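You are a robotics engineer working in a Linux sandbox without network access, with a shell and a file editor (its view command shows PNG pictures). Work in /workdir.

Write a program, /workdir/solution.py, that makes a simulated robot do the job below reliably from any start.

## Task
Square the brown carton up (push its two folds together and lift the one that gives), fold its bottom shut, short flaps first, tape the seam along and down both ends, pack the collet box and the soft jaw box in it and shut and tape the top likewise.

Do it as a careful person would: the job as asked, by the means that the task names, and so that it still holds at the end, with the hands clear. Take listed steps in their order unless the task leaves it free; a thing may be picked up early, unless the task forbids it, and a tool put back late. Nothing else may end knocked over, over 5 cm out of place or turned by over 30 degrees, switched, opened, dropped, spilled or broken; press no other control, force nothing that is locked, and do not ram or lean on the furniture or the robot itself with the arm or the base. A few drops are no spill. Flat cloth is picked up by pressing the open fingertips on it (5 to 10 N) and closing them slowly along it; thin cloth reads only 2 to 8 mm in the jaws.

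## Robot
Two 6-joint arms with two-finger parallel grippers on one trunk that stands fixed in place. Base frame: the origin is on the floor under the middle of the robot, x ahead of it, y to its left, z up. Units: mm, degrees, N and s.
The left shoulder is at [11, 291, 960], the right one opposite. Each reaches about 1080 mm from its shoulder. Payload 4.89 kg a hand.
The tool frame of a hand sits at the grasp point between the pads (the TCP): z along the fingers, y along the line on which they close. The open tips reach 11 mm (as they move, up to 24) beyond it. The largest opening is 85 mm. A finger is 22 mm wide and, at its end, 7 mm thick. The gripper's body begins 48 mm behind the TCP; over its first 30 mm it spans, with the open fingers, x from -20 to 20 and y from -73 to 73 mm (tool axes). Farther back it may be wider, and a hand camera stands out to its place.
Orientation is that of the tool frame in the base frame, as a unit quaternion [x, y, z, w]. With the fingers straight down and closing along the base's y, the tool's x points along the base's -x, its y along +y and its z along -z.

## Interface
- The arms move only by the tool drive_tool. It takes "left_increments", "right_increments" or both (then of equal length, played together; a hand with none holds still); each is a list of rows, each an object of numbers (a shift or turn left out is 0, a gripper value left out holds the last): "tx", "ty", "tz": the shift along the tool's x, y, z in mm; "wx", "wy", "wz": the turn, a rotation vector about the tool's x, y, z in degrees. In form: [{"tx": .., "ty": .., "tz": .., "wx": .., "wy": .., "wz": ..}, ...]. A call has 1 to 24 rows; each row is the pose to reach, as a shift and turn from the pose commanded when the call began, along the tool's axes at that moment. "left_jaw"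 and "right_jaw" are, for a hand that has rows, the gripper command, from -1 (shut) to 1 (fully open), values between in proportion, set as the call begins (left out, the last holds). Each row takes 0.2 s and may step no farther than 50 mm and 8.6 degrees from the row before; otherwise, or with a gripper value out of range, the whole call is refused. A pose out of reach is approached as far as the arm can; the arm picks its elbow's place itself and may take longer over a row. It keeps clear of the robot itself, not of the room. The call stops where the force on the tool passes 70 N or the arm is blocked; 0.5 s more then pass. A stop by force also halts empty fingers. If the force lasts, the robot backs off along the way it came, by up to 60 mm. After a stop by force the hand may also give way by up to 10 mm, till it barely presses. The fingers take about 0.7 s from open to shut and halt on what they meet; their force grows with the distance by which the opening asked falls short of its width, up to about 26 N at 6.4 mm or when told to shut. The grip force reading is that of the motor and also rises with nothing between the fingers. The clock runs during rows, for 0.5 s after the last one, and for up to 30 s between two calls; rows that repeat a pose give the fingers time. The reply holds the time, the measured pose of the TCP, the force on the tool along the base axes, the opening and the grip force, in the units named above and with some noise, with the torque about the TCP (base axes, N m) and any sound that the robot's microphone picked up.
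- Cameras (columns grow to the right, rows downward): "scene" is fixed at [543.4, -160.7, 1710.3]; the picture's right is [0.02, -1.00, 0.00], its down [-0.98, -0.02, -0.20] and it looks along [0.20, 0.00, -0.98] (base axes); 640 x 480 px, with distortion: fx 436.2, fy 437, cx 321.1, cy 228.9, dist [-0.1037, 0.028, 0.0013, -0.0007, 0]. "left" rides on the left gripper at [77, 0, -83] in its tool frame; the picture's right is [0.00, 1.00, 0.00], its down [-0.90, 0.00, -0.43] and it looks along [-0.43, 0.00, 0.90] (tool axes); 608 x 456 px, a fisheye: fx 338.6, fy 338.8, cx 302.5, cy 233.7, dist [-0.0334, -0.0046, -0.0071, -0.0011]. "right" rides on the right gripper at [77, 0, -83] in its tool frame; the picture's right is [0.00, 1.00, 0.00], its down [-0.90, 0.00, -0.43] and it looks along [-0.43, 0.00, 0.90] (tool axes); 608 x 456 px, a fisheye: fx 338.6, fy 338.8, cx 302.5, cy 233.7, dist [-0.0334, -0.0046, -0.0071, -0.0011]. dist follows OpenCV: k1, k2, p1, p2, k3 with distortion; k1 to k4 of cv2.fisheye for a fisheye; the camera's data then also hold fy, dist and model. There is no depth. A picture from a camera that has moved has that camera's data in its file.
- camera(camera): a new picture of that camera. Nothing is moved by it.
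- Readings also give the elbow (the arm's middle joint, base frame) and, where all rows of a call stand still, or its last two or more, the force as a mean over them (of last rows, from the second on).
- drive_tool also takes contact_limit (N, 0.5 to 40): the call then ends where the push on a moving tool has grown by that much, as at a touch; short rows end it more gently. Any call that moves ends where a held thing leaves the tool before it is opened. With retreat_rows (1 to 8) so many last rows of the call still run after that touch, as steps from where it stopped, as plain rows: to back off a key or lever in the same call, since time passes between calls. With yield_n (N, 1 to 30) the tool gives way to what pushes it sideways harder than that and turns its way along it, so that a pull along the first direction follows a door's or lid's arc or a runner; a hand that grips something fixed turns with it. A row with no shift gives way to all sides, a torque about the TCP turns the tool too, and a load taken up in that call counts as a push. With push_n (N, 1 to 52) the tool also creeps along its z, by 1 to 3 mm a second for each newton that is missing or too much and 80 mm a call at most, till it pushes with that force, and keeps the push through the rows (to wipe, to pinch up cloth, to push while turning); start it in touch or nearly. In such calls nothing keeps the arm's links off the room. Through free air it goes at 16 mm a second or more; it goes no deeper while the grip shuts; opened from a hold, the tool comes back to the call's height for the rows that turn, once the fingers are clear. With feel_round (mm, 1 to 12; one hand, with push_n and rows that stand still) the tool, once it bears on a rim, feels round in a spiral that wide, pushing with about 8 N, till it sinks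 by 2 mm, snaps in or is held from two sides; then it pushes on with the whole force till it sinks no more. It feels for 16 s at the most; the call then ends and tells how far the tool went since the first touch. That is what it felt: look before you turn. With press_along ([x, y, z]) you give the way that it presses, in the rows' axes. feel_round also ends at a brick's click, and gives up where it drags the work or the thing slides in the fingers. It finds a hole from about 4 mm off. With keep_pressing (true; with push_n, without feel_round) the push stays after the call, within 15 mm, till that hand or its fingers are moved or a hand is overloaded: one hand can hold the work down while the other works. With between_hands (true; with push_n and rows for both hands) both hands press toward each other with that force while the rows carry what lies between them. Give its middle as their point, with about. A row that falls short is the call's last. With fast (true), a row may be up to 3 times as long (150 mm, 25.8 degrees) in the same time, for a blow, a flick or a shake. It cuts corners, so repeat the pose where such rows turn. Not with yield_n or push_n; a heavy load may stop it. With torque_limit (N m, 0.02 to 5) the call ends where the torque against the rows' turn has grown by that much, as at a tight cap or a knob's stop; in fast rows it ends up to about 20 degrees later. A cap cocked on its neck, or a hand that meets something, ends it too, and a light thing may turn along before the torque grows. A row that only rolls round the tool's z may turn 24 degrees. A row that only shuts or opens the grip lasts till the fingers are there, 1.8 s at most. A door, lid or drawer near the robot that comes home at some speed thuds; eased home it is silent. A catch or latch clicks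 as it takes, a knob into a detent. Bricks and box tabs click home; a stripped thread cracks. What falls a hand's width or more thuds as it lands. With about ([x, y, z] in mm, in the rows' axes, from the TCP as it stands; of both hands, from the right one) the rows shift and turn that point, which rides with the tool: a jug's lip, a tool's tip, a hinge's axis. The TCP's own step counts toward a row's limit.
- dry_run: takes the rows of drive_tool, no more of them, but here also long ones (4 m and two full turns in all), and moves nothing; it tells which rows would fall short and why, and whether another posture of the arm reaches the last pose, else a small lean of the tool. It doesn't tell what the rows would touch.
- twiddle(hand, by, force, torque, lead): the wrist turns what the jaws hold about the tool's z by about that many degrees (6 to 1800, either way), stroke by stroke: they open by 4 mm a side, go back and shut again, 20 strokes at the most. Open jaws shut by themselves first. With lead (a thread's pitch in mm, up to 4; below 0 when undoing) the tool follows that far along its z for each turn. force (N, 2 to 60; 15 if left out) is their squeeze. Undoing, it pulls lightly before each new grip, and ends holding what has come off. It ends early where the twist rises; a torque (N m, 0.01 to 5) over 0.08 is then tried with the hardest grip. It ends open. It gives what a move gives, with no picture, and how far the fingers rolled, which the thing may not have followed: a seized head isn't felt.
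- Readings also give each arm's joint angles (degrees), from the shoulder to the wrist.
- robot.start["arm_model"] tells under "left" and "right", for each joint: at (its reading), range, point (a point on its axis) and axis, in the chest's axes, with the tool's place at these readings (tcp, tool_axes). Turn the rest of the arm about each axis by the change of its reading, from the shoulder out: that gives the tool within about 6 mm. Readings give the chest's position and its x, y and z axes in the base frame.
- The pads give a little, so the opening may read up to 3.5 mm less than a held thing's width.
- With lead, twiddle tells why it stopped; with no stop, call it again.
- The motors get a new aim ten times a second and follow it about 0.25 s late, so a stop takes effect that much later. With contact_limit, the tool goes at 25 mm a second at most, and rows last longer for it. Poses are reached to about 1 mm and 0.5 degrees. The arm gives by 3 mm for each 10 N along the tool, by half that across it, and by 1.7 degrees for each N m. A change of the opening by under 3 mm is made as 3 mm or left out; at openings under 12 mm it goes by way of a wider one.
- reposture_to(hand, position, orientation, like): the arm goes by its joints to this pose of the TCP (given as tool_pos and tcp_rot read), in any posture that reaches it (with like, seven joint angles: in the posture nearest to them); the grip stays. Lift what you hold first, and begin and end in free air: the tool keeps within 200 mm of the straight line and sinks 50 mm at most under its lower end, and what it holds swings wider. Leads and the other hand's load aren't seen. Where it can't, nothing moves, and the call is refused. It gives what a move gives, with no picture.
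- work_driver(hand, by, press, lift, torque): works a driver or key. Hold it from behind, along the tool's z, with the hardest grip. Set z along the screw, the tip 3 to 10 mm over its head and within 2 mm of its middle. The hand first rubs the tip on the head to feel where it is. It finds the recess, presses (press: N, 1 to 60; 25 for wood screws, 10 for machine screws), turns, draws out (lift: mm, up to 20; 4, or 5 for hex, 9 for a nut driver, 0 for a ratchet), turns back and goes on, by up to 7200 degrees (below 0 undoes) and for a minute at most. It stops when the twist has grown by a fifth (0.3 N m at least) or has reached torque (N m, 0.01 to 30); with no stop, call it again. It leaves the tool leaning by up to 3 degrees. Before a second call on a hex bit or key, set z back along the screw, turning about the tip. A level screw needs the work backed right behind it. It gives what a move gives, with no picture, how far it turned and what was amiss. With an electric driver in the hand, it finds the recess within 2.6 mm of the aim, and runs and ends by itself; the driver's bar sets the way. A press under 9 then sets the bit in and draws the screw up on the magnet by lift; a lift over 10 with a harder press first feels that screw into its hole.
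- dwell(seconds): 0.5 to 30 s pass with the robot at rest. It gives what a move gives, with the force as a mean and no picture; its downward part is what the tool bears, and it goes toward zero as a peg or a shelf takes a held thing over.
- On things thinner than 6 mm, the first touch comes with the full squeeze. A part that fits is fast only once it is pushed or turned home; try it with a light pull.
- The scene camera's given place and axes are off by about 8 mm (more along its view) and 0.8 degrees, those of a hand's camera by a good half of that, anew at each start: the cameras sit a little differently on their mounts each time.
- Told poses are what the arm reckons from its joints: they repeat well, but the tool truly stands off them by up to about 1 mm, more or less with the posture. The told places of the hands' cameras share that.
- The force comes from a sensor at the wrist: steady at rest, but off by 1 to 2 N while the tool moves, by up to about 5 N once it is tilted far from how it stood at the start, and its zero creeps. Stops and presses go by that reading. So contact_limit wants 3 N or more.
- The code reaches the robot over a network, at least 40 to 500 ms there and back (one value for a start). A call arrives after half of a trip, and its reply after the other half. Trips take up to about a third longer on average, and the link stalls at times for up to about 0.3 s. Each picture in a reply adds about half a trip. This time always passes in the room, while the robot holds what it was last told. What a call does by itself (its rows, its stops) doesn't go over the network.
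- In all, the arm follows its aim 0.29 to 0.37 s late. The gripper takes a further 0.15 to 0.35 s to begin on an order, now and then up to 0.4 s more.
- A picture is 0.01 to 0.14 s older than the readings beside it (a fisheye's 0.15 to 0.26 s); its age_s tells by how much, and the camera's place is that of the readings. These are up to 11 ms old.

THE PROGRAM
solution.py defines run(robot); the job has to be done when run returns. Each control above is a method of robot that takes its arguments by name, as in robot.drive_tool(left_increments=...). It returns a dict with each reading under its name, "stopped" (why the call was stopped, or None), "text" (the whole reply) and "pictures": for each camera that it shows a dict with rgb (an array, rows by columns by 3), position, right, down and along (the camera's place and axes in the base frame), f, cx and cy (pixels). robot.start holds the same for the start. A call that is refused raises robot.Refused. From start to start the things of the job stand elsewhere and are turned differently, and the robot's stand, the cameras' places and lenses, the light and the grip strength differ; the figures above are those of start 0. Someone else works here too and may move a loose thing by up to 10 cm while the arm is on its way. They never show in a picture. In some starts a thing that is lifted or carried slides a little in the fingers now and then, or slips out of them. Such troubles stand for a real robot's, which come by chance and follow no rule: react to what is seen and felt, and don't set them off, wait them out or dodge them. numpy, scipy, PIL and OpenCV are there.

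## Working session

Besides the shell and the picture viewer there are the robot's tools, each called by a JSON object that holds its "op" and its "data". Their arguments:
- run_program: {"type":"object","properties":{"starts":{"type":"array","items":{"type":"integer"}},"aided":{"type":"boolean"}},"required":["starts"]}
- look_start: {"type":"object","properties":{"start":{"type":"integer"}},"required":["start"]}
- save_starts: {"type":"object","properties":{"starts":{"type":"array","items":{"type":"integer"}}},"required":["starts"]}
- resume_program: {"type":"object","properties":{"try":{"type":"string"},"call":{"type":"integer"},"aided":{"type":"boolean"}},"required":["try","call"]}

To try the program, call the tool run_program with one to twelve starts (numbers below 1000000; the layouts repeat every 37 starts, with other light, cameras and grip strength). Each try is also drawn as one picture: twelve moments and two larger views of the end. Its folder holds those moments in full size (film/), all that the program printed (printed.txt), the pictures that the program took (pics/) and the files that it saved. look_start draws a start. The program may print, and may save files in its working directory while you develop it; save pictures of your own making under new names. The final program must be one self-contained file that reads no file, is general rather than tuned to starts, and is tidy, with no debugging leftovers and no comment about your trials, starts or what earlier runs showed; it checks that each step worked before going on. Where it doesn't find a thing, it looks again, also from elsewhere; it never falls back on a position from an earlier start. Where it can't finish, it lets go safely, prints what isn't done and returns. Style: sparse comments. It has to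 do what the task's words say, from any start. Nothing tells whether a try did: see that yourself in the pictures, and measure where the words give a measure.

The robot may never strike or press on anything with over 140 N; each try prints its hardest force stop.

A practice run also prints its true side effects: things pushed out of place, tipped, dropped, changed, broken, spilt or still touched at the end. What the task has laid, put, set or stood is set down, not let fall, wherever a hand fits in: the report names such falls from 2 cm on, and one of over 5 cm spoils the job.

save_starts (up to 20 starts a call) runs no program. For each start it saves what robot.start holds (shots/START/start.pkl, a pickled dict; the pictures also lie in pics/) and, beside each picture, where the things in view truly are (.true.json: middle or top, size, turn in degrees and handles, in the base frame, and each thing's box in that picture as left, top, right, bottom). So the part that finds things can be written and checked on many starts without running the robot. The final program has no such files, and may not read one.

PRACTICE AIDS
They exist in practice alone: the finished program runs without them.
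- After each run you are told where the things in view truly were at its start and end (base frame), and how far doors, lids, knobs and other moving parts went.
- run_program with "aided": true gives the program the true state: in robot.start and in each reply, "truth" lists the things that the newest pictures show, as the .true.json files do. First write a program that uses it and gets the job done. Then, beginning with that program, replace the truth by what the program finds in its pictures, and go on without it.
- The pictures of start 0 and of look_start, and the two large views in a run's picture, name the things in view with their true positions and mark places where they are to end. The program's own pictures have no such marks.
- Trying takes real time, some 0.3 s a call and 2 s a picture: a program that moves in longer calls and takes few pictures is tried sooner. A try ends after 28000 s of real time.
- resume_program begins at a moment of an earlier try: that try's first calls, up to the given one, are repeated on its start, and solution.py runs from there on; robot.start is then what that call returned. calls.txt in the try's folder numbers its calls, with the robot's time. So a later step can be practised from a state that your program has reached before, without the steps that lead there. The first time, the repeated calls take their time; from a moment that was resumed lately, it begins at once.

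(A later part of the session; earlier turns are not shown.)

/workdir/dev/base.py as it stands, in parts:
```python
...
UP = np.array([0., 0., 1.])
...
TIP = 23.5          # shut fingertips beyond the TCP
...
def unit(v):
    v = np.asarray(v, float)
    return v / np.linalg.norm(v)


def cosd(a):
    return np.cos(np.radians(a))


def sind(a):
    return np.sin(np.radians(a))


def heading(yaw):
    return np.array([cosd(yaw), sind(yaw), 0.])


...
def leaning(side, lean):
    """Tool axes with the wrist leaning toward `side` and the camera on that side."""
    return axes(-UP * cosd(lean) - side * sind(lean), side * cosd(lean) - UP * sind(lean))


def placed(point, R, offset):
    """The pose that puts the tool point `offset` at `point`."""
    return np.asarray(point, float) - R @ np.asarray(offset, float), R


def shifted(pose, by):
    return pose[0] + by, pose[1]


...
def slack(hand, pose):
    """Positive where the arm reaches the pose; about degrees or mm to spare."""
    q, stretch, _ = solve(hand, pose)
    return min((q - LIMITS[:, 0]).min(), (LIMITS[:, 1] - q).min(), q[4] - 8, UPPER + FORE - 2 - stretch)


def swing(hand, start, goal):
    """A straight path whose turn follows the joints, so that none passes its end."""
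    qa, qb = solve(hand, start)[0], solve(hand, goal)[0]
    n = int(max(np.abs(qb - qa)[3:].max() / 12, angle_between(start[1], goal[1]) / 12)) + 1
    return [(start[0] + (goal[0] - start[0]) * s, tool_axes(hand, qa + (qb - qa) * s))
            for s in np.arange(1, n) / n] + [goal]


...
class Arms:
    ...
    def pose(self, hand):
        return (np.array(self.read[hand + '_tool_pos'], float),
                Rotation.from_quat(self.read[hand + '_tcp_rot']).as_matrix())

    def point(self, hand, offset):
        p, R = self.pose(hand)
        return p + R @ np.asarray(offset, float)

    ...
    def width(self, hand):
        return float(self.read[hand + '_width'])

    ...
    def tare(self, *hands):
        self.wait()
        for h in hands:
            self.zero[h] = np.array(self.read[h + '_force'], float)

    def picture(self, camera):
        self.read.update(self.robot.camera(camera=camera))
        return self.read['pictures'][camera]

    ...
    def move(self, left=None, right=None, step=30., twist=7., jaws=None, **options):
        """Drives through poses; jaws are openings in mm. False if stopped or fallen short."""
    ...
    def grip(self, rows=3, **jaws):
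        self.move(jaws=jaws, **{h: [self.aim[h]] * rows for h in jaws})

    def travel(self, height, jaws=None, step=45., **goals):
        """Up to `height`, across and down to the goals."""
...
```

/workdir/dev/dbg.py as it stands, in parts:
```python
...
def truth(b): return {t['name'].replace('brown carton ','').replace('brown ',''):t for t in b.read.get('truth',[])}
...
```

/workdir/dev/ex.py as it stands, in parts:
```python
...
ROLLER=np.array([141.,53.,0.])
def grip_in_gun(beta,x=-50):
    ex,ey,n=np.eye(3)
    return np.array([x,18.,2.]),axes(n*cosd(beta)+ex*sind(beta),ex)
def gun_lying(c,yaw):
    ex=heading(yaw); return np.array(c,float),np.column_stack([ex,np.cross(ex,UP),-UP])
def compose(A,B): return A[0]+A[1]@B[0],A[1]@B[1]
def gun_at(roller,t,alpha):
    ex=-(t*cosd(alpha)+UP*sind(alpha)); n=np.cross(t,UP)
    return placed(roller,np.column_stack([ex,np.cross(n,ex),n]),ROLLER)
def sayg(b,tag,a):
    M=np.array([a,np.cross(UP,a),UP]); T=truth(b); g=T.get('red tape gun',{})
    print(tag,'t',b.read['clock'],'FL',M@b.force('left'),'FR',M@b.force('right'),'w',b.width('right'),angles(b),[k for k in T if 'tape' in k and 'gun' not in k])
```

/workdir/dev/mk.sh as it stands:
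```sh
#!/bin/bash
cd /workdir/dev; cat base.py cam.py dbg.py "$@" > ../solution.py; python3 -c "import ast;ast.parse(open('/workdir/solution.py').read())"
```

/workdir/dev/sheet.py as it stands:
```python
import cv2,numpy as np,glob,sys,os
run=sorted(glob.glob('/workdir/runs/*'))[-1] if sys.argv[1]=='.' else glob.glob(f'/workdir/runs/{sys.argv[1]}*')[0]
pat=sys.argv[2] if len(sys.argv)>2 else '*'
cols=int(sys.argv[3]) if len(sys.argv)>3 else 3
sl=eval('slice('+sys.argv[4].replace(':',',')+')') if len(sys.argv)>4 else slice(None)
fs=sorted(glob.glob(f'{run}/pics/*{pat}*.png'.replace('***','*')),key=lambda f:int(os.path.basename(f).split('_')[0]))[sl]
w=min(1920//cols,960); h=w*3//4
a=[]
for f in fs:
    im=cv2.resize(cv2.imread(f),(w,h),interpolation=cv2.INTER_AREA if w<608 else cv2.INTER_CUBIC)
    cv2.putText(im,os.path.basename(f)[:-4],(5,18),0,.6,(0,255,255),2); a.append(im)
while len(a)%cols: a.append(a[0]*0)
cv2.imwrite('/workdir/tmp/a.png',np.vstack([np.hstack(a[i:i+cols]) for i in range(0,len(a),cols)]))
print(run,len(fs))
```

{"op": "resume_program", "data": {"try": "017_start17", "call": 71, "aided": true}}

```text
start 17: the program ran to its end; ended at 153 s after 17 calls; force stops 0; side effects: spares carton back bottom is still touched; spares carton front bottom is still touched; carton gun is still touched; picture: runs/018_start17/film.png
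truly, at the start (base frame, mm): brown carton middle [718.0, 11.0, 742.0], turned -45.0 degrees; collet box middle [460.0, 163.0, 758.0], turned 17.0 degrees; brown carton inside top [686.0, -21.0, 813.0], turned -45.0 degrees; soft jaw box middle [651.0, 279.0, 760.0], turned 53.0 degrees; brown carton back bottom flap middle [756.0, -149.0, 751.0], turned to 0.0 degrees (shut 90.0, open 0.0); brown carton front bottom flap middle [657.0, -50.0, 742.0], turned to 0.0 degrees (shut 90.0, open 0.0); brown carton left bottom flap middle [638.0, -26.0, 748.0], turned to 0.0 degrees (shut 90.0, open 0.0); brown carton back wall middle [817.0, -88.0, 751.0], turned to 178.0 degrees (shut 90.0, open 0.0); brown carton left wall middle [696.0, 32.0, 748.0], turned to 2.0 degrees (shut 90.0, open 0.0); brown carton back top flap middle [878.0, -27.0, 751.0], turned to 0.0 degrees (shut 90.0, open 0.0); brown carton left top flap middle [755.0, 90.0, 748.0], turned to 0.0 degrees (shut 90.0, open 0.0); brown carton front top flap middle [779.0, 72.0, 742.0], turned to 0.0 degrees (shut 90.0, open 0.0)
truly, at the end (base frame, mm): brown carton middle [600.0, -3.0, 861.0], turned -76.0 degrees; collet box middle [460.0, 163.0, 758.0], turned 17.0 degrees; brown carton inside top [669.0, 14.0, 906.0], turned -76.0 degrees; soft jaw box middle [651.0, 279.0, 760.0], turned 53.0 degrees; brown carton left bottom flap middle [654.0, 77.0, 908.0], turned to 90.0 degrees (shut 90.0, open 0.0); brown carton front bottom flap middle [634.0, 5.0, 912.0], turned to 90.3 degrees (shut 90.0, open 0.0); brown carton back bottom flap middle [705.0, 21.0, 912.0], turned to 90.3 degrees (shut 90.0, open 0.0); red tape gun middle [746.0, -262.0, 908.0], turned 91.0 degrees; brown carton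 left wall middle [646.0, 112.0, 861.0], turned to 89.2 degrees (shut 90.0, open 0.0); brown carton back wall middle [740.0, 29.0, 861.0], turned to 90.8 degrees (shut 90.0, open 0.0); brown carton right bottom flap middle [686.0, -51.0, 908.0], turned to 90.0 degrees (shut 90.0, open 0.0); brown carton left top flap middle [646.0, 112.0, 779.0], turned to -0.0 degrees (shut 90.0, open 0.0); brown carton right wall middle [694.0, -86.0, 861.0], turned to 89.2 degrees (shut 90.0, open 0.0); brown carton front top flap middle [600.0, -4.0, 775.0], turned to -0.0 degrees (shut 90.0, open 0.0); brown carton right top flap middle [694.0, -86.0, 779.0], turned to -0.0 degrees (shut 90.0, open 0.0); leaflet middle [1003.0, 197.0, 873.0], turned -45.0 degrees
truly, parts that move: brown carton back bottom flap turns from 90 (shut) to 0 (open) degrees: 0 at the start, 0 to 90.3 on the way, 90.3 at the end; brown carton front bottom flap turns from 90 (shut) to 0 (open) degrees: 0 at the start, 0 to 90.3 on the way, 90.3 at the end; brown carton left bottom flap turns from 90 (shut) to 0 (open) degrees: 0 at the start, 0 to 160.5 on the way, 90 at the end; brown carton back wall turns from 90 (shut) to 0 (open) degrees: 178 at the start, 90.2 to 178 on the way, 90.8 at the end; brown carton left wall turns from 90 (shut) to 0 (open) degrees: 2 at the start, 2 to 89.8 on the way, 89.2 at the end; brown carton back top flap turns from 90 (shut) to 0 (open) degrees: 0 at the start, 0 to 2.5 on the way, 1.7 at the end; brown carton left top flap turns from 90 (shut) to 0 (open) degrees: 0 at the start, 0 to 0 on the way, -0 at the end; brown carton front top flap turns from 90 (shut) to 0 (open) degrees: 0 at the start, -0.6 to 1 on the way, -0 at the end
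h8 t 135.5 FL [-0.7  0.9  7.9] FR [ 0.  -0.4  0.2] w 60.4 bbf=74 fbf=76 lbf=89 lw=89 rbf=89 c=[599, -4, 861] y=-76 t=90 []
hold t 137.1 FL [-0.1 -0.4 12.7] FR [-0.4 -0.2  0. ] w 60.4 bbf=90 fbf=90 lbf=90 lw=89 rbf=90 c=[599, -4, 861] y=-76 t=90 []
[655.9  70.5 911.8]
grip t 141.5 FL [ 0.1 -0.7 13. ] FR [0.2 0.7 2. ] w 22.0 bbf=90 fbf=90 lbf=90 lw=89 rbf=90 c=[599, -4, 861] y=-76 t=90 []
{'name': 'red tape gun', 'centre': [1005.0, -233.0, 823.0], 'size': [307.0, 125.0, 58.0], 'yaw': 55.0, 'tilt': 10, 'foot_top_z': [769.0, 877.0], 'handles': [[967.0, -319.0, 839.0]]}
pre t 152.9 FL [-0.1 -0.5 13.6] FR [0. 0. 0.] w 22.0 bbf=90 fbf=90 lbf=90 lw=89 rbf=90 c=[600, -3, 861] y=-76 t=90 []
{'name': 'red tape gun', 'centre': [746.0, -262.0, 908.0], 'size': [307.0, 125.0, 58.0], 'yaw': 91.0, 'tilt': 97, 'foot_top_z': [760.0, 1056.0], 'handles': [[744.0, -324.0, 980.0]]}
```

```bash
cd /workdir/dev; python3 sheet.py . '*' 3 -6:; tail -1 ../runs/018*/calls.txt
```

```text
88 153.3 s cameraTraceback (most recent call last):
  File "/workdir/dev/sheet.py", line 13, in <module>
    cv2.imwrite('/workdir/tmp/a.png',np.vstack([np.hstack(a[i:i+cols]) for i in range(0,len(a),cols)]))
                                     ~~~~~~~~~^^^^^^^^^^^^^^^^^^^^^^^^^^^^^^^^^^^^^^^^^^^^^^^^^^^^^^^^
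    return _nx.concatenate(arrs, 0, dtype=dtype, casting=casting)
           ~~~~~~~~~~~~~~~^^^^^^^^^^^^^^^^^^^^^^^^^^^^^^^^^^^^^^^
ValueError: need at least one array to concatenate
```

View /workdir/tmp/a.png

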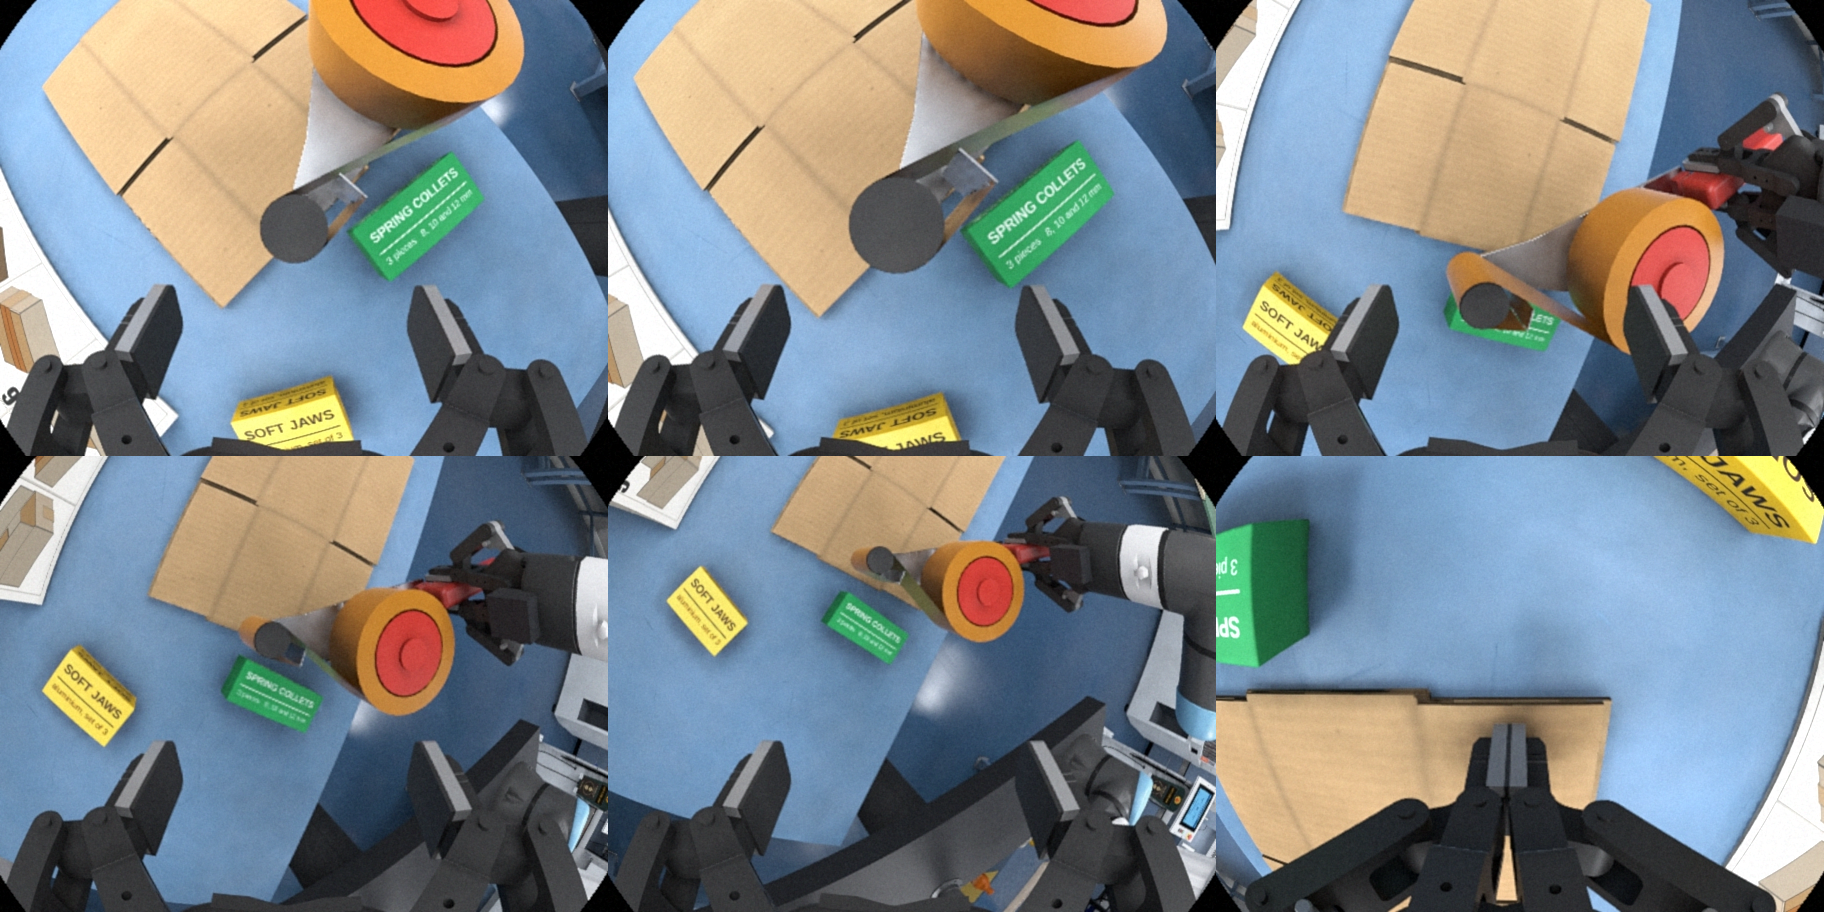

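```bash
cd /workdir/dev; ls ../runs/018_start17/pics | grep png | tr '\n' ' '; python3 sheet.py 018 _ 3 ; ls ../runs
```

```text
099_left.png 106_right.png 112_right.png 117_scene.png 118_right.png 119_left.png /workdir/runs/018_start17 6
002_start1
004_start20
005_start4
006_start4
007_start4
008_start4
009_start20
010_start20
011_start20
012_start20
013_start17
014_start17
015_start17
016_start17
017_start17
018_start17
```

View /workdir/tmp/a.png

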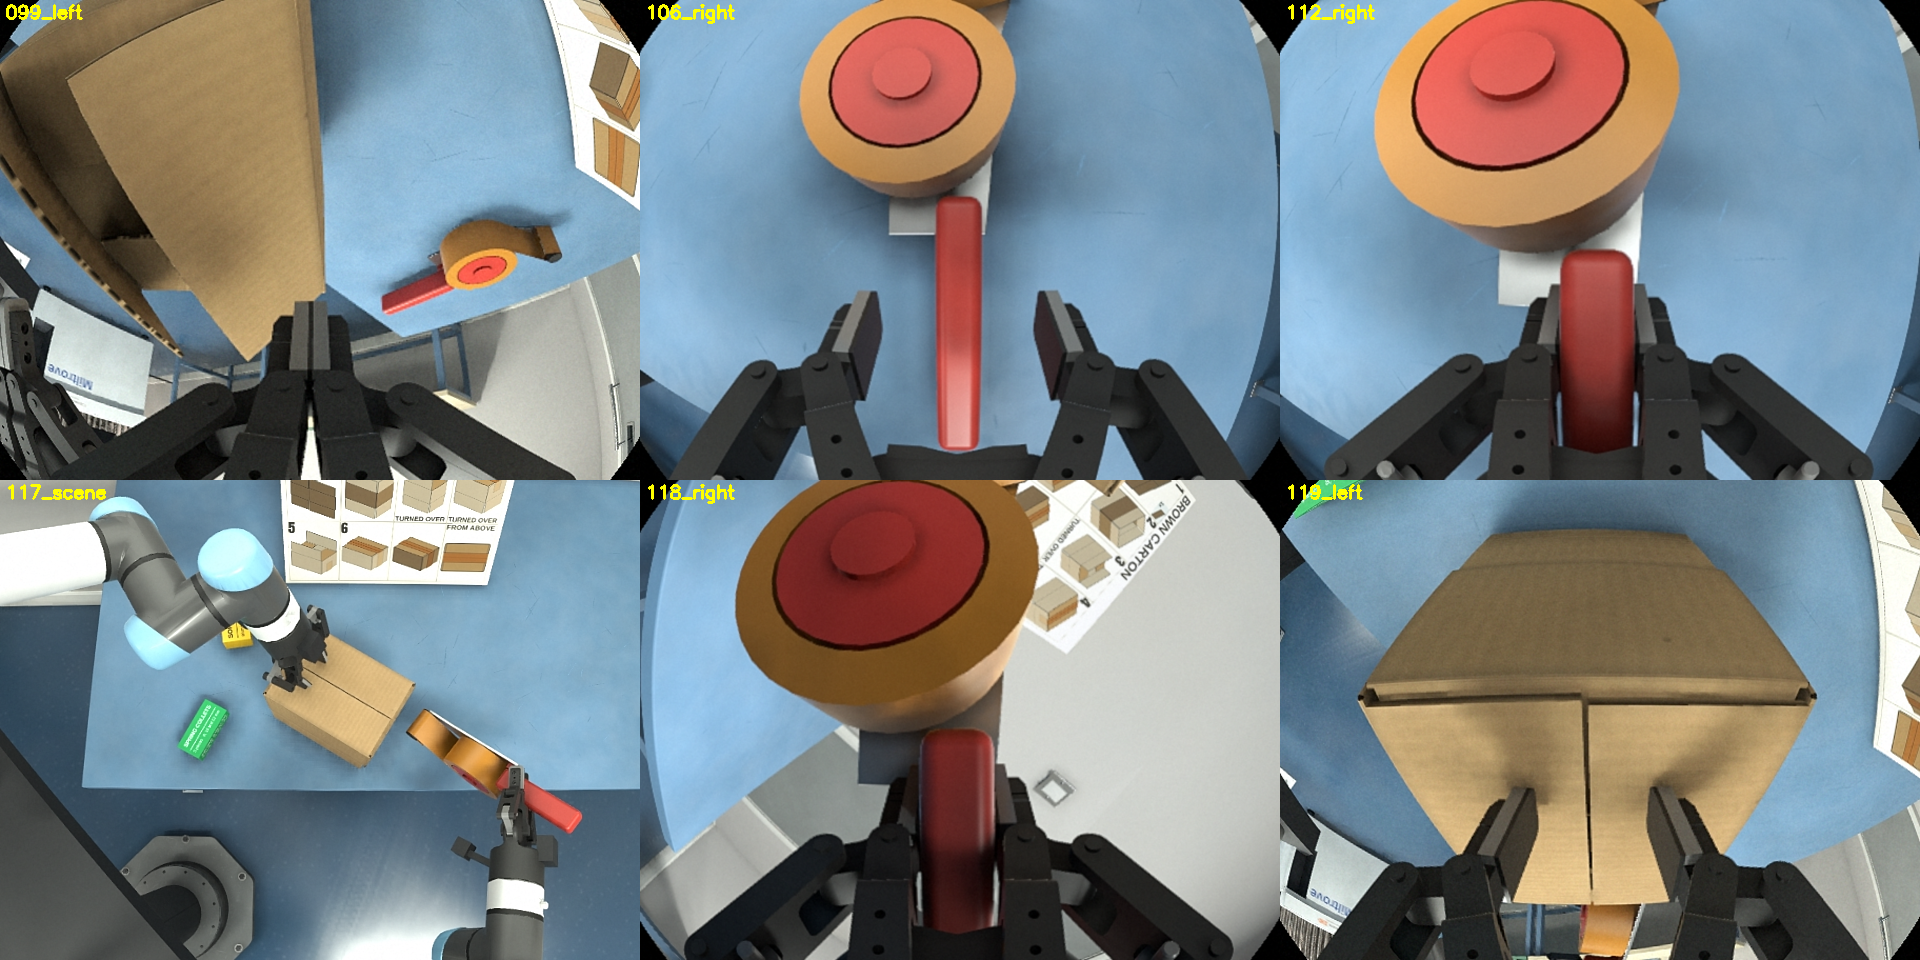

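```bash
cd /workdir/dev
sed -i "s#f'{run}/pics/\*{pat}\*.png'.replace('\*\*\*','\*')#f'{run}/pics/*{pat}*.png'#" sheet.py
cat >> ex.py <<'E'
def inverse(A): return -A[1].T@A[0],A[1].T
def true_grip(b):
    g=truth(b)['red tape gun']; P=b.pose('right'); c=np.array(g['centre']); h=np.array(g['handles'][0])
    ey=P[1][:,1]; d=c-h; ex=unit(d-ey*(d@ey))
    Gw=(c,np.column_stack([ex,ey,np.cross(ex,ey)]))
    return compose(inverse(Gw),P)
E
cat > e15.py <<'E'
def run(robot):
    b=Arms(robot)
    C=np.array([670,13,914.]); a=heading(-76); v=np.cross(UP,a)
    b.picture('scene'); G=true_grip(b); print(G[0],np.degrees(np.arcsin(G[1][0,2])))
    def gun(s,h,al): return compose(gun_at(C+a*s+UP*h,-a,al),G)
    def rol(): 
        p=compose(b.pose('right'),inverse(G)); q=p[0]+p[1]@ROLLER-C; return np.array([q@a,q@v,q[2]])
    b.move(right=gun(135,-55,140),step=10); b.tare('right'); b.picture('scene')
    b.move(right=gun(105,-55,140),step=5,contact_limit=5); sayg(b,'touch',a); r=rol(); print(r)
    s=r[0]-3
    b.move(right=gun(s,-55,140),step=5); sayg(b,'press',a); print(rol())
    for h in (-40,-25,-10):
        b.move(right=gun(s,h,140),step=5); sayg(b,h,a); print(rol())
    b.picture('scene')
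    b.move(right=gun(s+25,-10,140),step=5); sayg(b,'away',a); print(rol())
    b.picture('scene'); b.picture('right')
E
./mk.sh ex.py e15.py
```

```text
(no output)
```

{"op": "resume_program", "data": {"try": "018_start17", "call": 88, "aided": true}}

```text
start 17: the program ran to its end; ended at 172 s after 14 calls; force stops 0; side effects: spares carton back bottom is still touched; spares carton front bottom is still touched; picture: runs/019_start17/film.png
truly, at the start (base frame, mm): brown carton middle [718.0, 11.0, 742.0], turned -45.0 degrees; collet box middle [460.0, 163.0, 758.0], turned 17.0 degrees; brown carton inside top [686.0, -21.0, 813.0], turned -45.0 degrees; soft jaw box middle [651.0, 279.0, 760.0], turned 53.0 degrees; brown carton back bottom flap middle [756.0, -149.0, 751.0], turned to 0.0 degrees (shut 90.0, open 0.0); brown carton front bottom flap middle [657.0, -50.0, 742.0], turned to 0.0 degrees (shut 90.0, open 0.0); brown carton left bottom flap middle [638.0, -26.0, 748.0], turned to 0.0 degrees (shut 90.0, open 0.0); brown carton back wall middle [817.0, -88.0, 751.0], turned to 178.0 degrees (shut 90.0, open 0.0); brown carton left wall middle [696.0, 32.0, 748.0], turned to 2.0 degrees (shut 90.0, open 0.0); brown carton back top flap middle [878.0, -27.0, 751.0], turned to 0.0 degrees (shut 90.0, open 0.0); brown carton left top flap middle [755.0, 90.0, 748.0], turned to 0.0 degrees (shut 90.0, open 0.0); brown carton front top flap middle [779.0, 72.0, 742.0], turned to 0.0 degrees (shut 90.0, open 0.0)
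truly, at the end (base frame, mm): brown carton middle [600.0, -4.0, 861.0], turned -76.0 degrees; collet box middle [460.0, 163.0, 758.0], turned 17.0 degrees; brown carton inside top [669.0, 14.0, 906.0], turned -76.0 degrees; soft jaw box middle [651.0, 279.0, 760.0], turned 53.0 degrees; brown carton left bottom flap middle [653.0, 77.0, 908.0], turned to 89.6 degrees (shut 90.0, open 0.0); brown carton back bottom flap middle [705.0, 21.0, 914.0], turned to 87.4 degrees (shut 90.0, open 0.0); brown carton front bottom flap middle [634.0, 5.0, 913.0], turned to 88.2 degrees (shut 90.0, open 0.0); brown carton left wall middle [645.0, 112.0, 861.0], turned to 89.2 degrees (shut 90.0, open 0.0); brown carton back wall middle [740.0, 29.0, 861.0], turned to 90.8 degrees (shut 90.0, open 0.0); brown carton right bottom flap middle [686.0, -51.0, 909.0], turned to 89.5 degrees (shut 90.0, open 0.0); brown carton left top flap middle [645.0, 112.0, 779.0], turned to -0.0 degrees (shut 90.0, open 0.0); brown carton right wall middle [694.0, -86.0, 861.0], turned to 89.2 degrees (shut 90.0, open 0.0); brown carton front top flap middle [600.0, -4.0, 775.0], turned to 0.1 degrees (shut 90.0, open 0.0); brown carton right top flap middle [694.0, -86.0, 779.0], turned to -0.0 degrees (shut 90.0, open 0.0); leaflet middle [1003.0, 197.0, 873.0], turned -45.0 degrees
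truly, parts that move: brown carton back bottom flap turns from 90 (shut) to 0 (open) degrees: 0 at the start, 0 to 90.3 on the way, 87.4 at the end; brown carton front bottom flap turns from 90 (shut) to 0 (open) degrees: 0 at the start, 0 to 90.3 on the way, 88.2 at the end; brown carton left bottom flap turns from 90 (shut) to 0 (open) degrees: 0 at the start, 0 to 90 on the way, 89.6 at the end; brown carton back wall turns from 90 (shut) to 0 (open) degrees: 178 at the start, 90.8 to 178 on the way, 90.8 at the end; brown carton left wall turns from 90 (shut) to 0 (open) degrees: 2 at the start, 2 to 89.2 on the way, 89.2 at the end; brown carton back top flap turns from 90 (shut) to 0 (open) degrees: 0 at the start, 0 to 2 on the way, 1.6 at the end; brown carton left top flap turns from 90 (shut) to 0 (open) degrees: 0 at the start, 0 to 0 on the way, -0 at the end; brown carton front top flap turns from 90 (shut) to 0 (open) degrees: 0 at the start, -0.3 to 0.7 on the way, 0.1 at the end
[-224.7  178.8 -135.5] 66.97225751533938
touch t 164.3 FL [-0.4  0.2  7.1] FR [0.4 0.5 0.2] w 0.0 bbf=87 fbf=88 lbf=90 lw=89 rbf=90 c=[600, -4, 861] y=-76 t=90 []
[104.9   0.8 -55.8]
press t 165.3 FL [-0.5  0.   7.2] FR [0.5 0.1 0.4] w 0.0 bbf=87 fbf=88 lbf=90 lw=89 rbf=90 c=[600, -4, 861] y=-76 t=90 []
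[102.6   0.9 -55.8]
-40 t 166.7 FL [-0.3  0.1  7.4] FR [ 0.5 -0.3 -0.7] w 0.0 bbf=87 fbf=88 lbf=90 lw=89 rbf=90 c=[600, -4, 861] y=-76 t=90 []
[102.4   1.4 -41. ]
-25 t 168.0 FL [-0.2  0.   7.3] FR [ 0.5 -0.3 -0.3] w 0.0 bbf=87 fbf=88 lbf=90 lw=89 rbf=90 c=[600, -4, 861] y=-76 t=90 []
[102.    1.8 -25.8]
-10 t 169.3 FL [-0.3  0.2  7.2] FR [ 0.5 -0.2  0.2] w 0.0 bbf=87 fbf=88 lbf=90 lw=89 rbf=90 c=[600, -4, 861] y=-76 t=90 []
[102.    0.7 -10.7]
away t 171.2 FL [-0.3  0.3  7.4] FR [-0.7 -0.1  0.2] w 0.0 bbf=87 fbf=88 lbf=90 lw=89 rbf=90 c=[600, -4, 861] y=-76 t=90 []
[127.6   0.6 -11.1]
```

View /workdir/runs/019_start17/film.png

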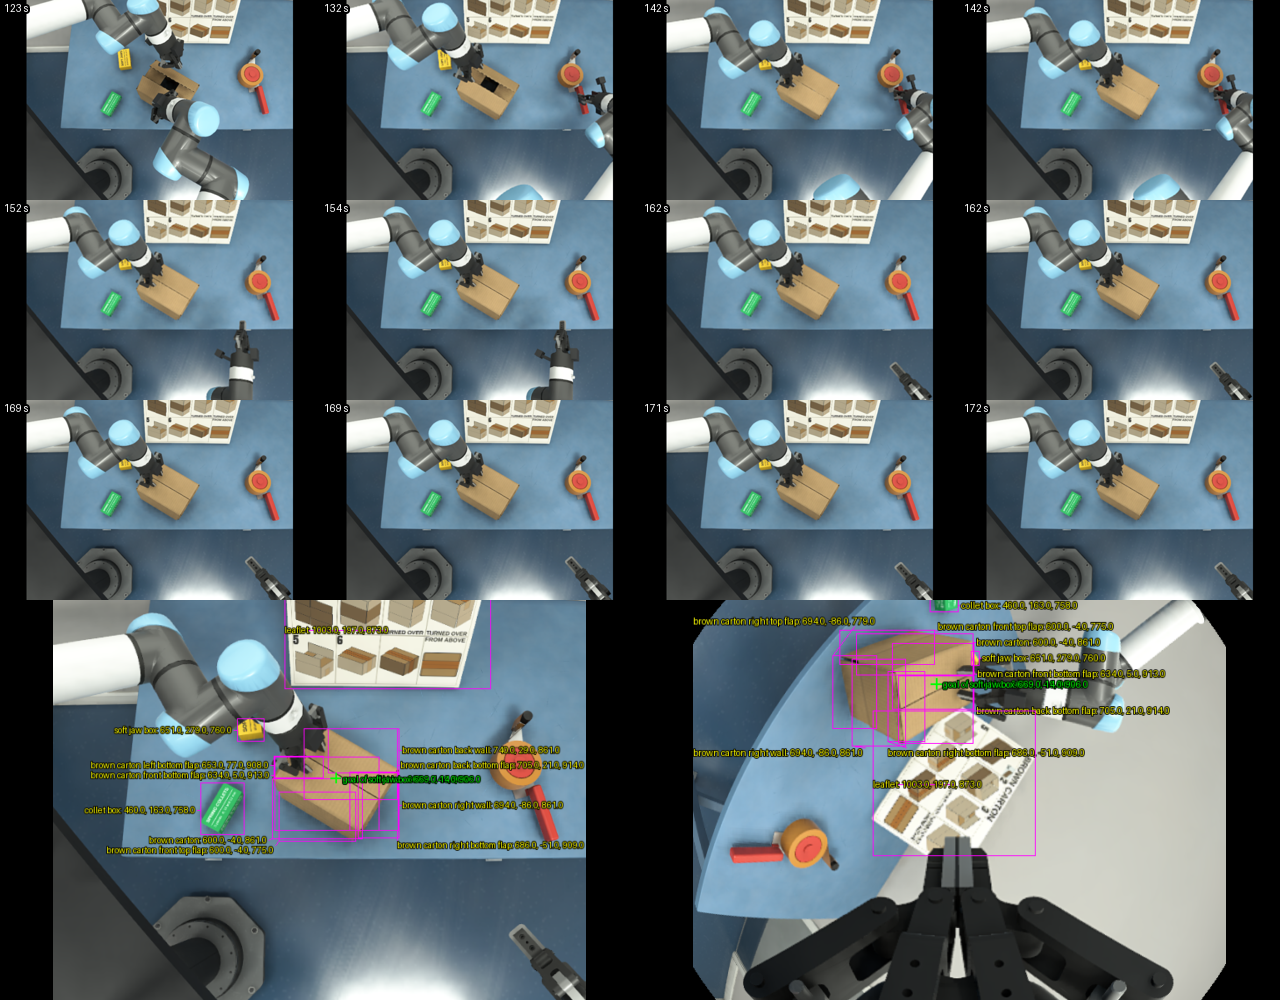

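```bash
cd /workdir/runs; diff <(cat 018_start17/calls.txt) <(head -88 019_start17/calls.txt) | head; sed -n 70,104p 019_start17/calls.txt | tr '\n' ';'; ls 019_start17/pics
```

```text
83,88c83,88
< 83 146.3 s drive_tool
< 84 151.8 s drive_tool
< 85 152.9 s dwell
< 86 153.0 s camera
< 87 153.2 s camera
< 88 153.3 s camera
---
> 83 146.8 s drive_tool
> 84 152.3 s drive_tool
70 122.6 s camera;71 122.7 s camera;72 128.3 s drive_tool;73 132.3 s drive_tool;74 133.4 s dwell;75 135.5 s drive_tool;76 137.1 s drive_tool;77 137.2 s camera;78 139.0 s drive_tool;79 141.5 s drive_tool;80 143.1 s drive_tool;81 144.2 s dwell;82 144.3 s camera;83 146.8 s drive_tool;84 152.3 s drive_tool;85 153.4 s dwell;86 153.5 s camera;87 153.7 s camera;88 153.8 s camera;89 153.9 s camera;90 159.6 s drive_tool;91 161.2 s drive_tool;92 162.2 s dwell;93 162.3 s camera;94 164.3 s drive_tool;95 165.3 s drive_tool;96 166.7 s drive_tool;97 168.0 s drive_tool;98 169.3 s drive_tool;99 169.4 s camera;100 171.2 s drive_tool;101 171.3 s camera;102 171.5 s camera;121_left.json
121_left.png
122_scene.json
122_scene.png
127_scene.json
127_scene.png
133_scene.json
133_scene.png
135_scene.json
135_scene.png
136_right.json
136_right.png
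```

```bash
cd /workdir/dev
cat >> ex.py <<'E'
def fetch_true(b,beta=25,x=-43):
    for k in range(3):
        b.picture('scene'); g=truth(b)['red tape gun']
        G=grip_in_gun(beta,x); P=compose(gun_lying(g['centre'],g['yaw']),G)
        b.travel(1000,jaws={'right':60},right=(P[0]-P[1][:,2]*70,P[1]))
        b.move(right=P,step=20); b.grip(6,right=0)
        b.move(right=shifted(P,UP*30),step=15); b.picture('scene'); print('lift',truth(b)['red tape gun'],b.width('right'),b.read['right_gripper_force'],b.read['right_wrist_torque'])
        b.move(right=shifted(P,UP*200),step=30); b.picture('scene'); print('lift',truth(b)['red tape gun']['tilt'],b.width('right'))
        if b.width('right')>15: return
E
cat > e15.py <<'E'
def run(robot):
    b=Arms(robot)
    C=np.array([670,13,914.]); a=heading(-76); v=np.cross(UP,a)
    b.move(left=shifted(b.aim['left'],-UP*5),step=3)
    fetch_true(b)
    G=true_grip(b); print(G[0],np.degrees(np.arcsin(G[1][0,2])))
    def gun(s,h,al): return compose(gun_at(C+a*s+UP*h,-a,al),G)
    def rol(): 
        p=compose(b.pose('right'),inverse(G)); q=p[0]+p[1]@ROLLER-C; return np.array([q@a,q@v,q[2]])
    Q=gun(140,-55,140)
    b.move(right=swing('right',b.aim['right'],shifted(Q,UP*100+a*60))+[Q],step=30)
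    b.tare('right'); b.picture('scene'); G=true_grip(b); print(G[0],np.degrees(np.arcsin(G[1][0,2])))
    b.move(right=gun(130,-55,140),step=10)
    b.move(right=gun(105,-55,140),step=5,contact_limit=5); sayg(b,'touch',a); r=rol(); print(r)
    s=r[0]-3
    b.move(right=gun(s,-55,140),step=5); sayg(b,'press',a); print(rol())
    for h in (-40,-25,-10):
        b.move(right=gun(s,h,140),step=5); sayg(b,h,a); print(rol())
    b.picture('scene')
    b.move(right=gun(s+25,-10,140),step=5); sayg(b,'away',a); print(rol())
    b.picture('scene'); b.picture('right')
E
./mk.sh ex.py e15.py
```

```text
(no output)
```

{"op": "resume_program", "data": {"try": "018_start17", "call": 88, "aided": true}}

```text
start 17: the program ran to its end; ended at 188 s after 23 calls; force stops 0; side effects: spares carton back bottom is still touched; spares carton front bottom is still touched; carton gun is still touched; picture: runs/020_start17/film.png
truly, at the start (base frame, mm): brown carton middle [718.0, 11.0, 742.0], turned -45.0 degrees; collet box middle [460.0, 163.0, 758.0], turned 17.0 degrees; brown carton inside top [686.0, -21.0, 813.0], turned -45.0 degrees; soft jaw box middle [651.0, 279.0, 760.0], turned 53.0 degrees; brown carton back bottom flap middle [756.0, -149.0, 751.0], turned to 0.0 degrees (shut 90.0, open 0.0); brown carton front bottom flap middle [657.0, -50.0, 742.0], turned to 0.0 degrees (shut 90.0, open 0.0); brown carton left bottom flap middle [638.0, -26.0, 748.0], turned to 0.0 degrees (shut 90.0, open 0.0); brown carton back wall middle [817.0, -88.0, 751.0], turned to 178.0 degrees (shut 90.0, open 0.0); brown carton left wall middle [696.0, 32.0, 748.0], turned to 2.0 degrees (shut 90.0, open 0.0); brown carton back top flap middle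 [878.0, -27.0, 751.0], turned to 0.0 degrees (shut 90.0, open 0.0); brown carton left top flap middle [755.0, 90.0, 748.0], turned to 0.0 degrees (shut 90.0, open 0.0); brown carton front top flap middle [779.0, 72.0, 742.0], turned to 0.0 degrees (shut 90.0, open 0.0)
truly, at the end (base frame, mm): brown carton middle [601.0, -3.0, 861.0], turned -76.0 degrees; collet box middle [460.0, 163.0, 758.0], turned 17.0 degrees; brown carton inside top [670.0, 14.0, 906.0], turned -76.0 degrees; soft jaw box middle [651.0, 279.0, 760.0], turned 53.0 degrees; brown carton left bottom flap middle [654.0, 78.0, 908.0], turned to 89.6 degrees (shut 90.0, open 0.0); brown carton front bottom flap middle [635.0, 6.0, 913.0], turned to 88.1 degrees (shut 90.0, open 0.0); brown carton back bottom flap middle [706.0, 21.0, 914.0], turned to 87.4 degrees (shut 90.0, open 0.0); red tape gun middle [736.0, -257.0, 954.0], turned 104.0 degrees; brown carton left wall middle [646.0, 112.0, 861.0], turned to 89.2 degrees (shut 90.0, open 0.0); brown carton back wall middle [741.0, 30.0, 861.0], turned to 90.8 degrees (shut 90.0, open 0.0); brown carton right bottom flap middle [687.0, -51.0, 908.0], turned to 89.5 degrees (shut 90.0, open 0.0); brown carton left top flap middle [646.0, 112.0, 779.0], turned to -0.0 degrees (shut 90.0, open 0.0); brown carton right wall middle [695.0, -85.0, 861.0], turned to 89.2 degrees (shut 90.0, open 0.0); brown carton front top flap middle [600.0, -3.0, 775.0], turned to -0.6 degrees (shut 90.0, open 0.0); brown carton right top flap middle [695.0, -85.0, 779.0], turned to -0.0 degrees (shut 90.0, open 0.0); leaflet middle [1003.0, 197.0, 873.0], turned -45.0 degrees
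truly, parts that move: brown carton back bottom flap turns from 90 (shut) to 0 (open) degrees: 0 at the start, 0 to 90.3 on the way, 87.4 at the end; brown carton front bottom flap turns from 90 (shut) to 0 (open) degrees: 0 at the start, 0 to 90.3 on the way, 88.1 at the end; brown carton left bottom flap turns from 90 (shut) to 0 (open) degrees: 0 at the start, 0 to 90 on the way, 89.6 at the end; brown carton back wall turns from 90 (shut) to 0 (open) degrees: 178 at the start, 90.8 to 178 on the way, 90.8 at the end; brown carton left wall turns from 90 (shut) to 0 (open) degrees: 2 at the start, 2 to 89.2 on the way, 89.2 at the end; brown carton back top flap turns from 90 (shut) to 0 (open) degrees: 0 at the start, 0 to 0 on the way, 0 at the end; brown carton left top flap turns from 90 (shut) to 0 (open) degrees: 0 at the start, 0 to 0 on the way, -0 at the end; brown carton front top flap turns from 90 (shut) to 0 (open) degrees: 0 at the start, -0.7 to 0.1 on the way, -0.6 at the end
lift {'name': 'red tape gun', 'centre': [1007.0, -283.0, 798.0], 'size': [307.0, 125.0, 58.0], 'yaw': 60.0, 'tilt': 0, 'foot_top_z': [768.0, 828.0], 'handles': [[975.0, -372.0, 798.0]]} 22.0 32.7 [-0.47, 0.02, -0.06]
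lift 0 22.0
[-45.6  17.5   1.6] 25.420258239338715
[-44.6  17.6   1.5] 25.003951628261515
  MSG t 180.8 stopped in row 5 (right hand) the force on the tool changed by as much as was asked; the commanded pose now lies on the row's line, as far along as the tool got
touch t 180.8 FL [-2.4 -0.1  6.1] FR [ 1.9 -0.1  0.2] w 22.0 bbf=88 fbf=88 lbf=90 lw=89 rbf=90 c=[601, -3, 861] y=-76 t=90 []
[114.2  -0.1 -55.7]
press t 181.8 FL [-2.6 -0.1  6.5] FR [5.7 0.1 0.4] w 22.0 bbf=88 fbf=88 lbf=90 lw=89 rbf=90 c=[601, -3, 861] y=-76 t=90 []
[114.1   0.5 -56.9]
-40 t 183.1 FL [-2.3  0.2  5.8] FR [ 4.1  0.1 -0.2] w 22.0 bbf=88 fbf=88 lbf=90 lw=89 rbf=90 c=[601, -3, 861] y=-76 t=90 []
[114.    0.6 -42.4]
  MSG t 184.4 heard rip
-25 t 184.4 FL [-2.2  0.2  6.4] FR [ 4.   0.7 -0.1] w 22.0 bbf=87 fbf=88 lbf=90 lw=89 rbf=90 c=[601, -3, 861] y=-76 t=90 []
[114.1   0.2 -26.9]
-10 t 185.8 FL [-2.3  0.4  6.1] FR [ 4.2 -0.  -0.8] w 22.0 bbf=87 fbf=88 lbf=90 lw=89 rbf=90 c=[601, -3, 861] y=-76 t=90 []
[114.    0.3 -12.7]
away t 187.7 FL [-2.   0.2  6.5] FR [ 0.5 -0.4  0. ] w 22.0 bbf=87 fbf=88 lbf=90 lw=89 rbf=90 c=[601, -3, 861] y=-76 t=90 []
[136.4  -0.5  -9.6]
```

```bash
cd /workdir/dev; python3 - <<'E'
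import cv2,numpy as np,glob
fs=sorted(glob.glob('../runs/020*/pics/*.png')); print(fs)
sc=[f for f in fs if 'scene' in f][-2:]
a=[cv2.resize(cv2.imread(f)[130:350,240:533],None,fx=3,fy=3,interpolation=cv2.INTER_CUBIC) for f in sc]
r=cv2.imread(fs[-1]); r=cv2.resize(r,(879,660))
f=cv2.imread('../runs/020_start17/film.png')[600:1000,50:590]; f=cv2.resize(f,(879,660))
cv2.imwrite('../tmp/a.png',np.vstack([np.hstack(a),np.hstack([r,f])]))
E
```

```text
['../runs/020_start17/pics/122_left.png', '../runs/020_start17/pics/124_scene.png', '../runs/020_start17/pics/131_scene.png', '../runs/020_start17/pics/133_scene.png', '../runs/020_start17/pics/136_scene.png', '../runs/020_start17/pics/143_scene.png', '../runs/020_start17/pics/145_scene.png', '../runs/020_start17/pics/146_right.png']
```

View /workdir/tmp/a.png

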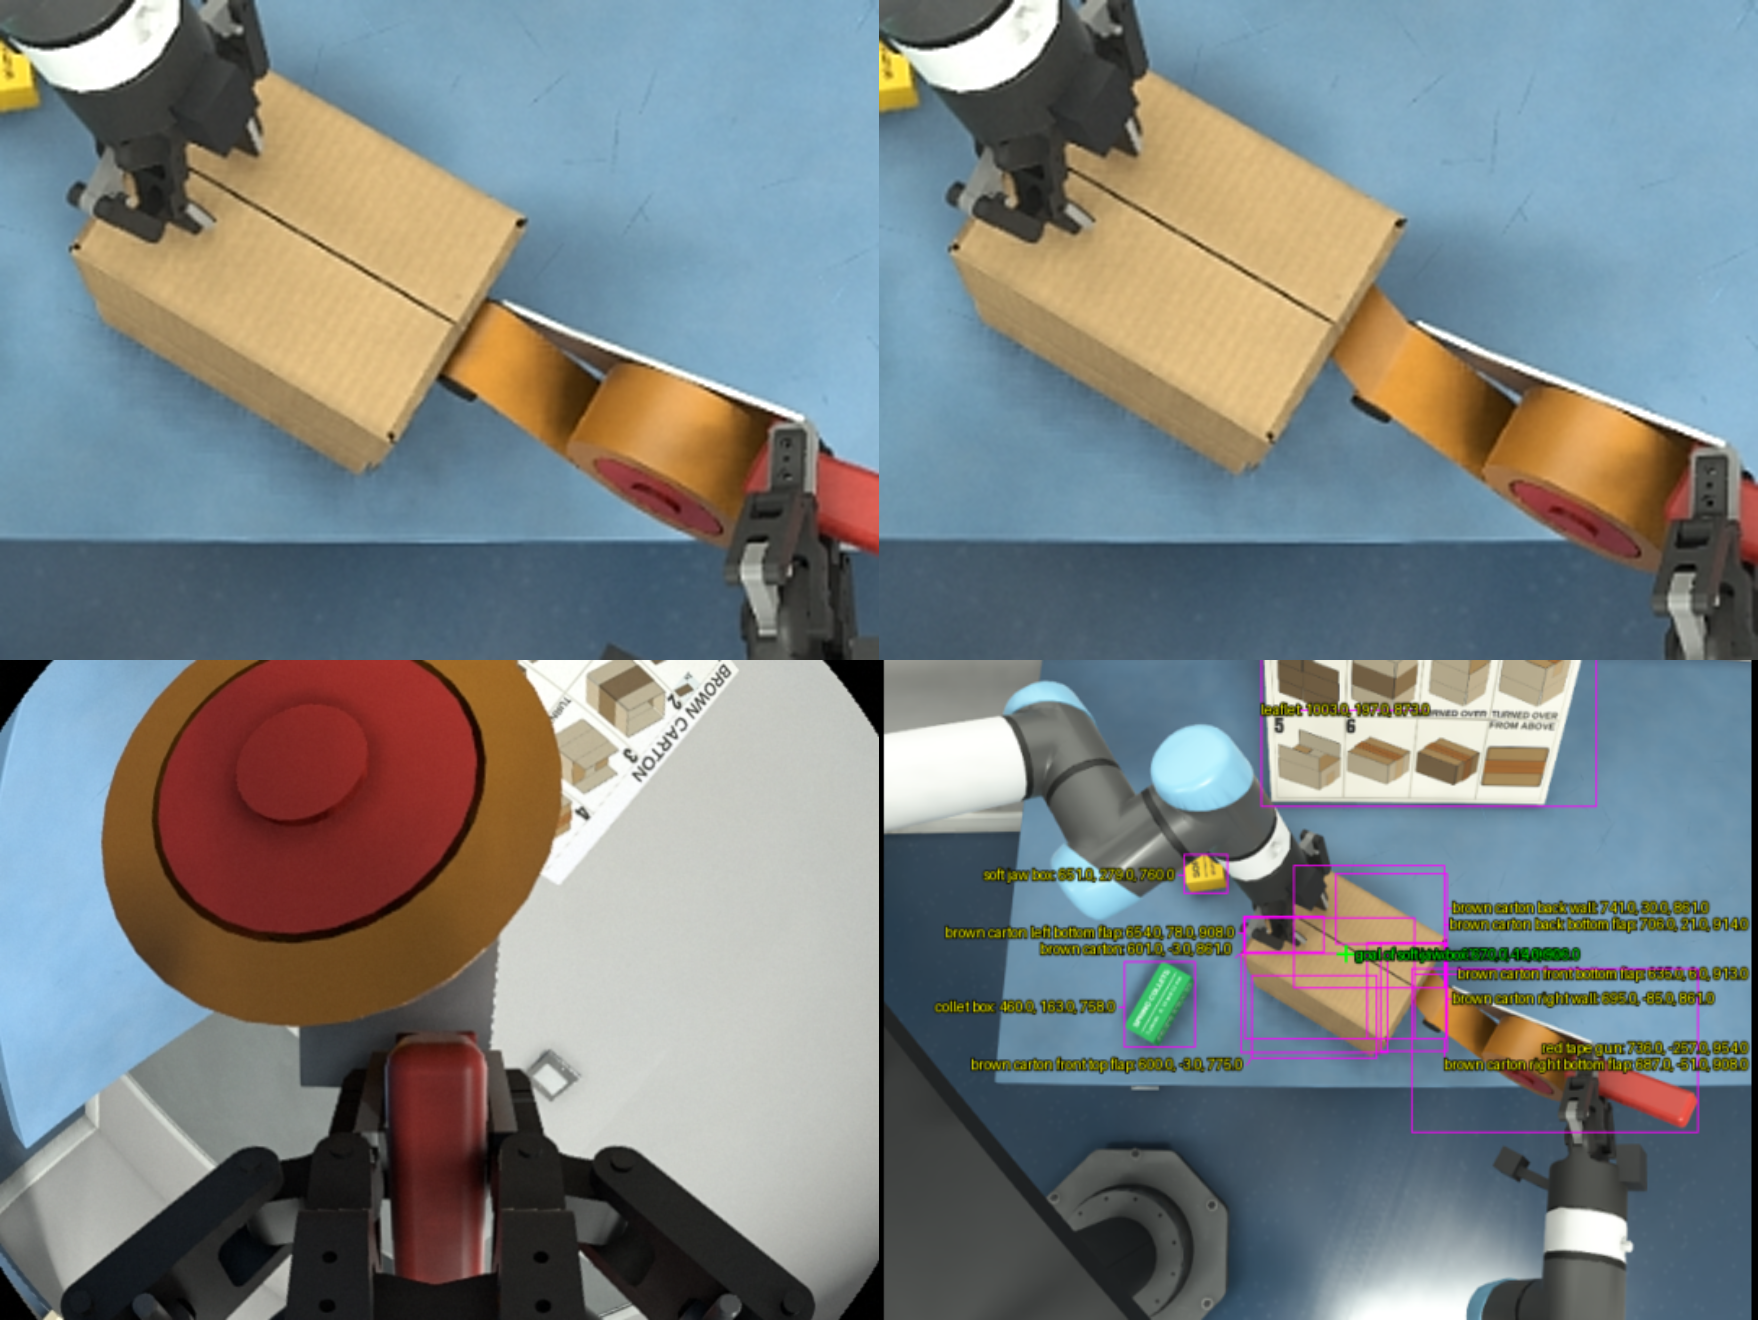

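```bash
cd /workdir/dev
tail -1 ../runs/020*/calls.txt
cat > e16.py <<'E'
def run(robot):
    b=Arms(robot)
    C=np.array([670.5,14,914.]); a=heading(-76); v=np.cross(UP,a)
    b.picture('scene'); G=true_grip(b); print(G[0],np.degrees(np.arcsin(G[1][0,2])))
    def gun(s,h,al): return compose(gun_at(C+a*s+UP*h,-a,al),G)
    def rol(): 
        p=compose(b.pose('right'),inverse(G)); q=p[0]+p[1]@ROLLER-C; return np.array([q@a,q@v,q[2]])
    def go(L,tag,**k): b.move(right=[gun(*p) for p in L],step=8,twist=5,**k); sayg(b,tag,a); print('   ',rol())
    b.move(left=shifted(b.aim['left'],-UP*3),step=3)
    b.tare('right')
    go([(111,-14,140),(111,-4,135)],'wall')
    go([(101+9*cosd(k),-1+9*sind(k),135-k*.4) for k in (30,60,90)],'corner')
    go([(70,7,85),(40,7,80)],'top')
    b.picture('scene')
    far=lambda h: placed(C+v*52+UP*h,leaning(v,25),[11,0,TIP])
    b.move(left=shifted(b.aim['left'],UP*60),step=15); sayg(b,'off',a)
    print(slack('left',far(0)))
    b.move(left=swing('left',b.aim['left'],shifted(far(50),-a*50)),jaws={'left':0}); b.tare('left')
    b.move(left=shifted(far(-10),-a*50),step=6,contact_limit=8); sayg(b,'far',a); print(b.point('left',[11,0,TIP]))
    b.picture('scene')
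    go([(0,7,75),(-50,7,65)],'top')
    go([(-100,7,55)],'top')
    b.picture('scene')
    go([(-101+9*cosd(k),-1+9*sind(k),55-(k-90)*.28) for k in (120,150,180)],'corner')
    go([(-110,-30,25),(-110,-55,25)],'down')
    b.picture('scene')
    for al in (35,45,55):
        go([(-110,-55,al)],al)
    go([(-116,-55,65)],65)
    go([(-150,-55,65)],'away')
    b.picture('scene'); b.picture('left')
E
./mk.sh ex.py e16.py
```

```text
111 187.9 s camera
```

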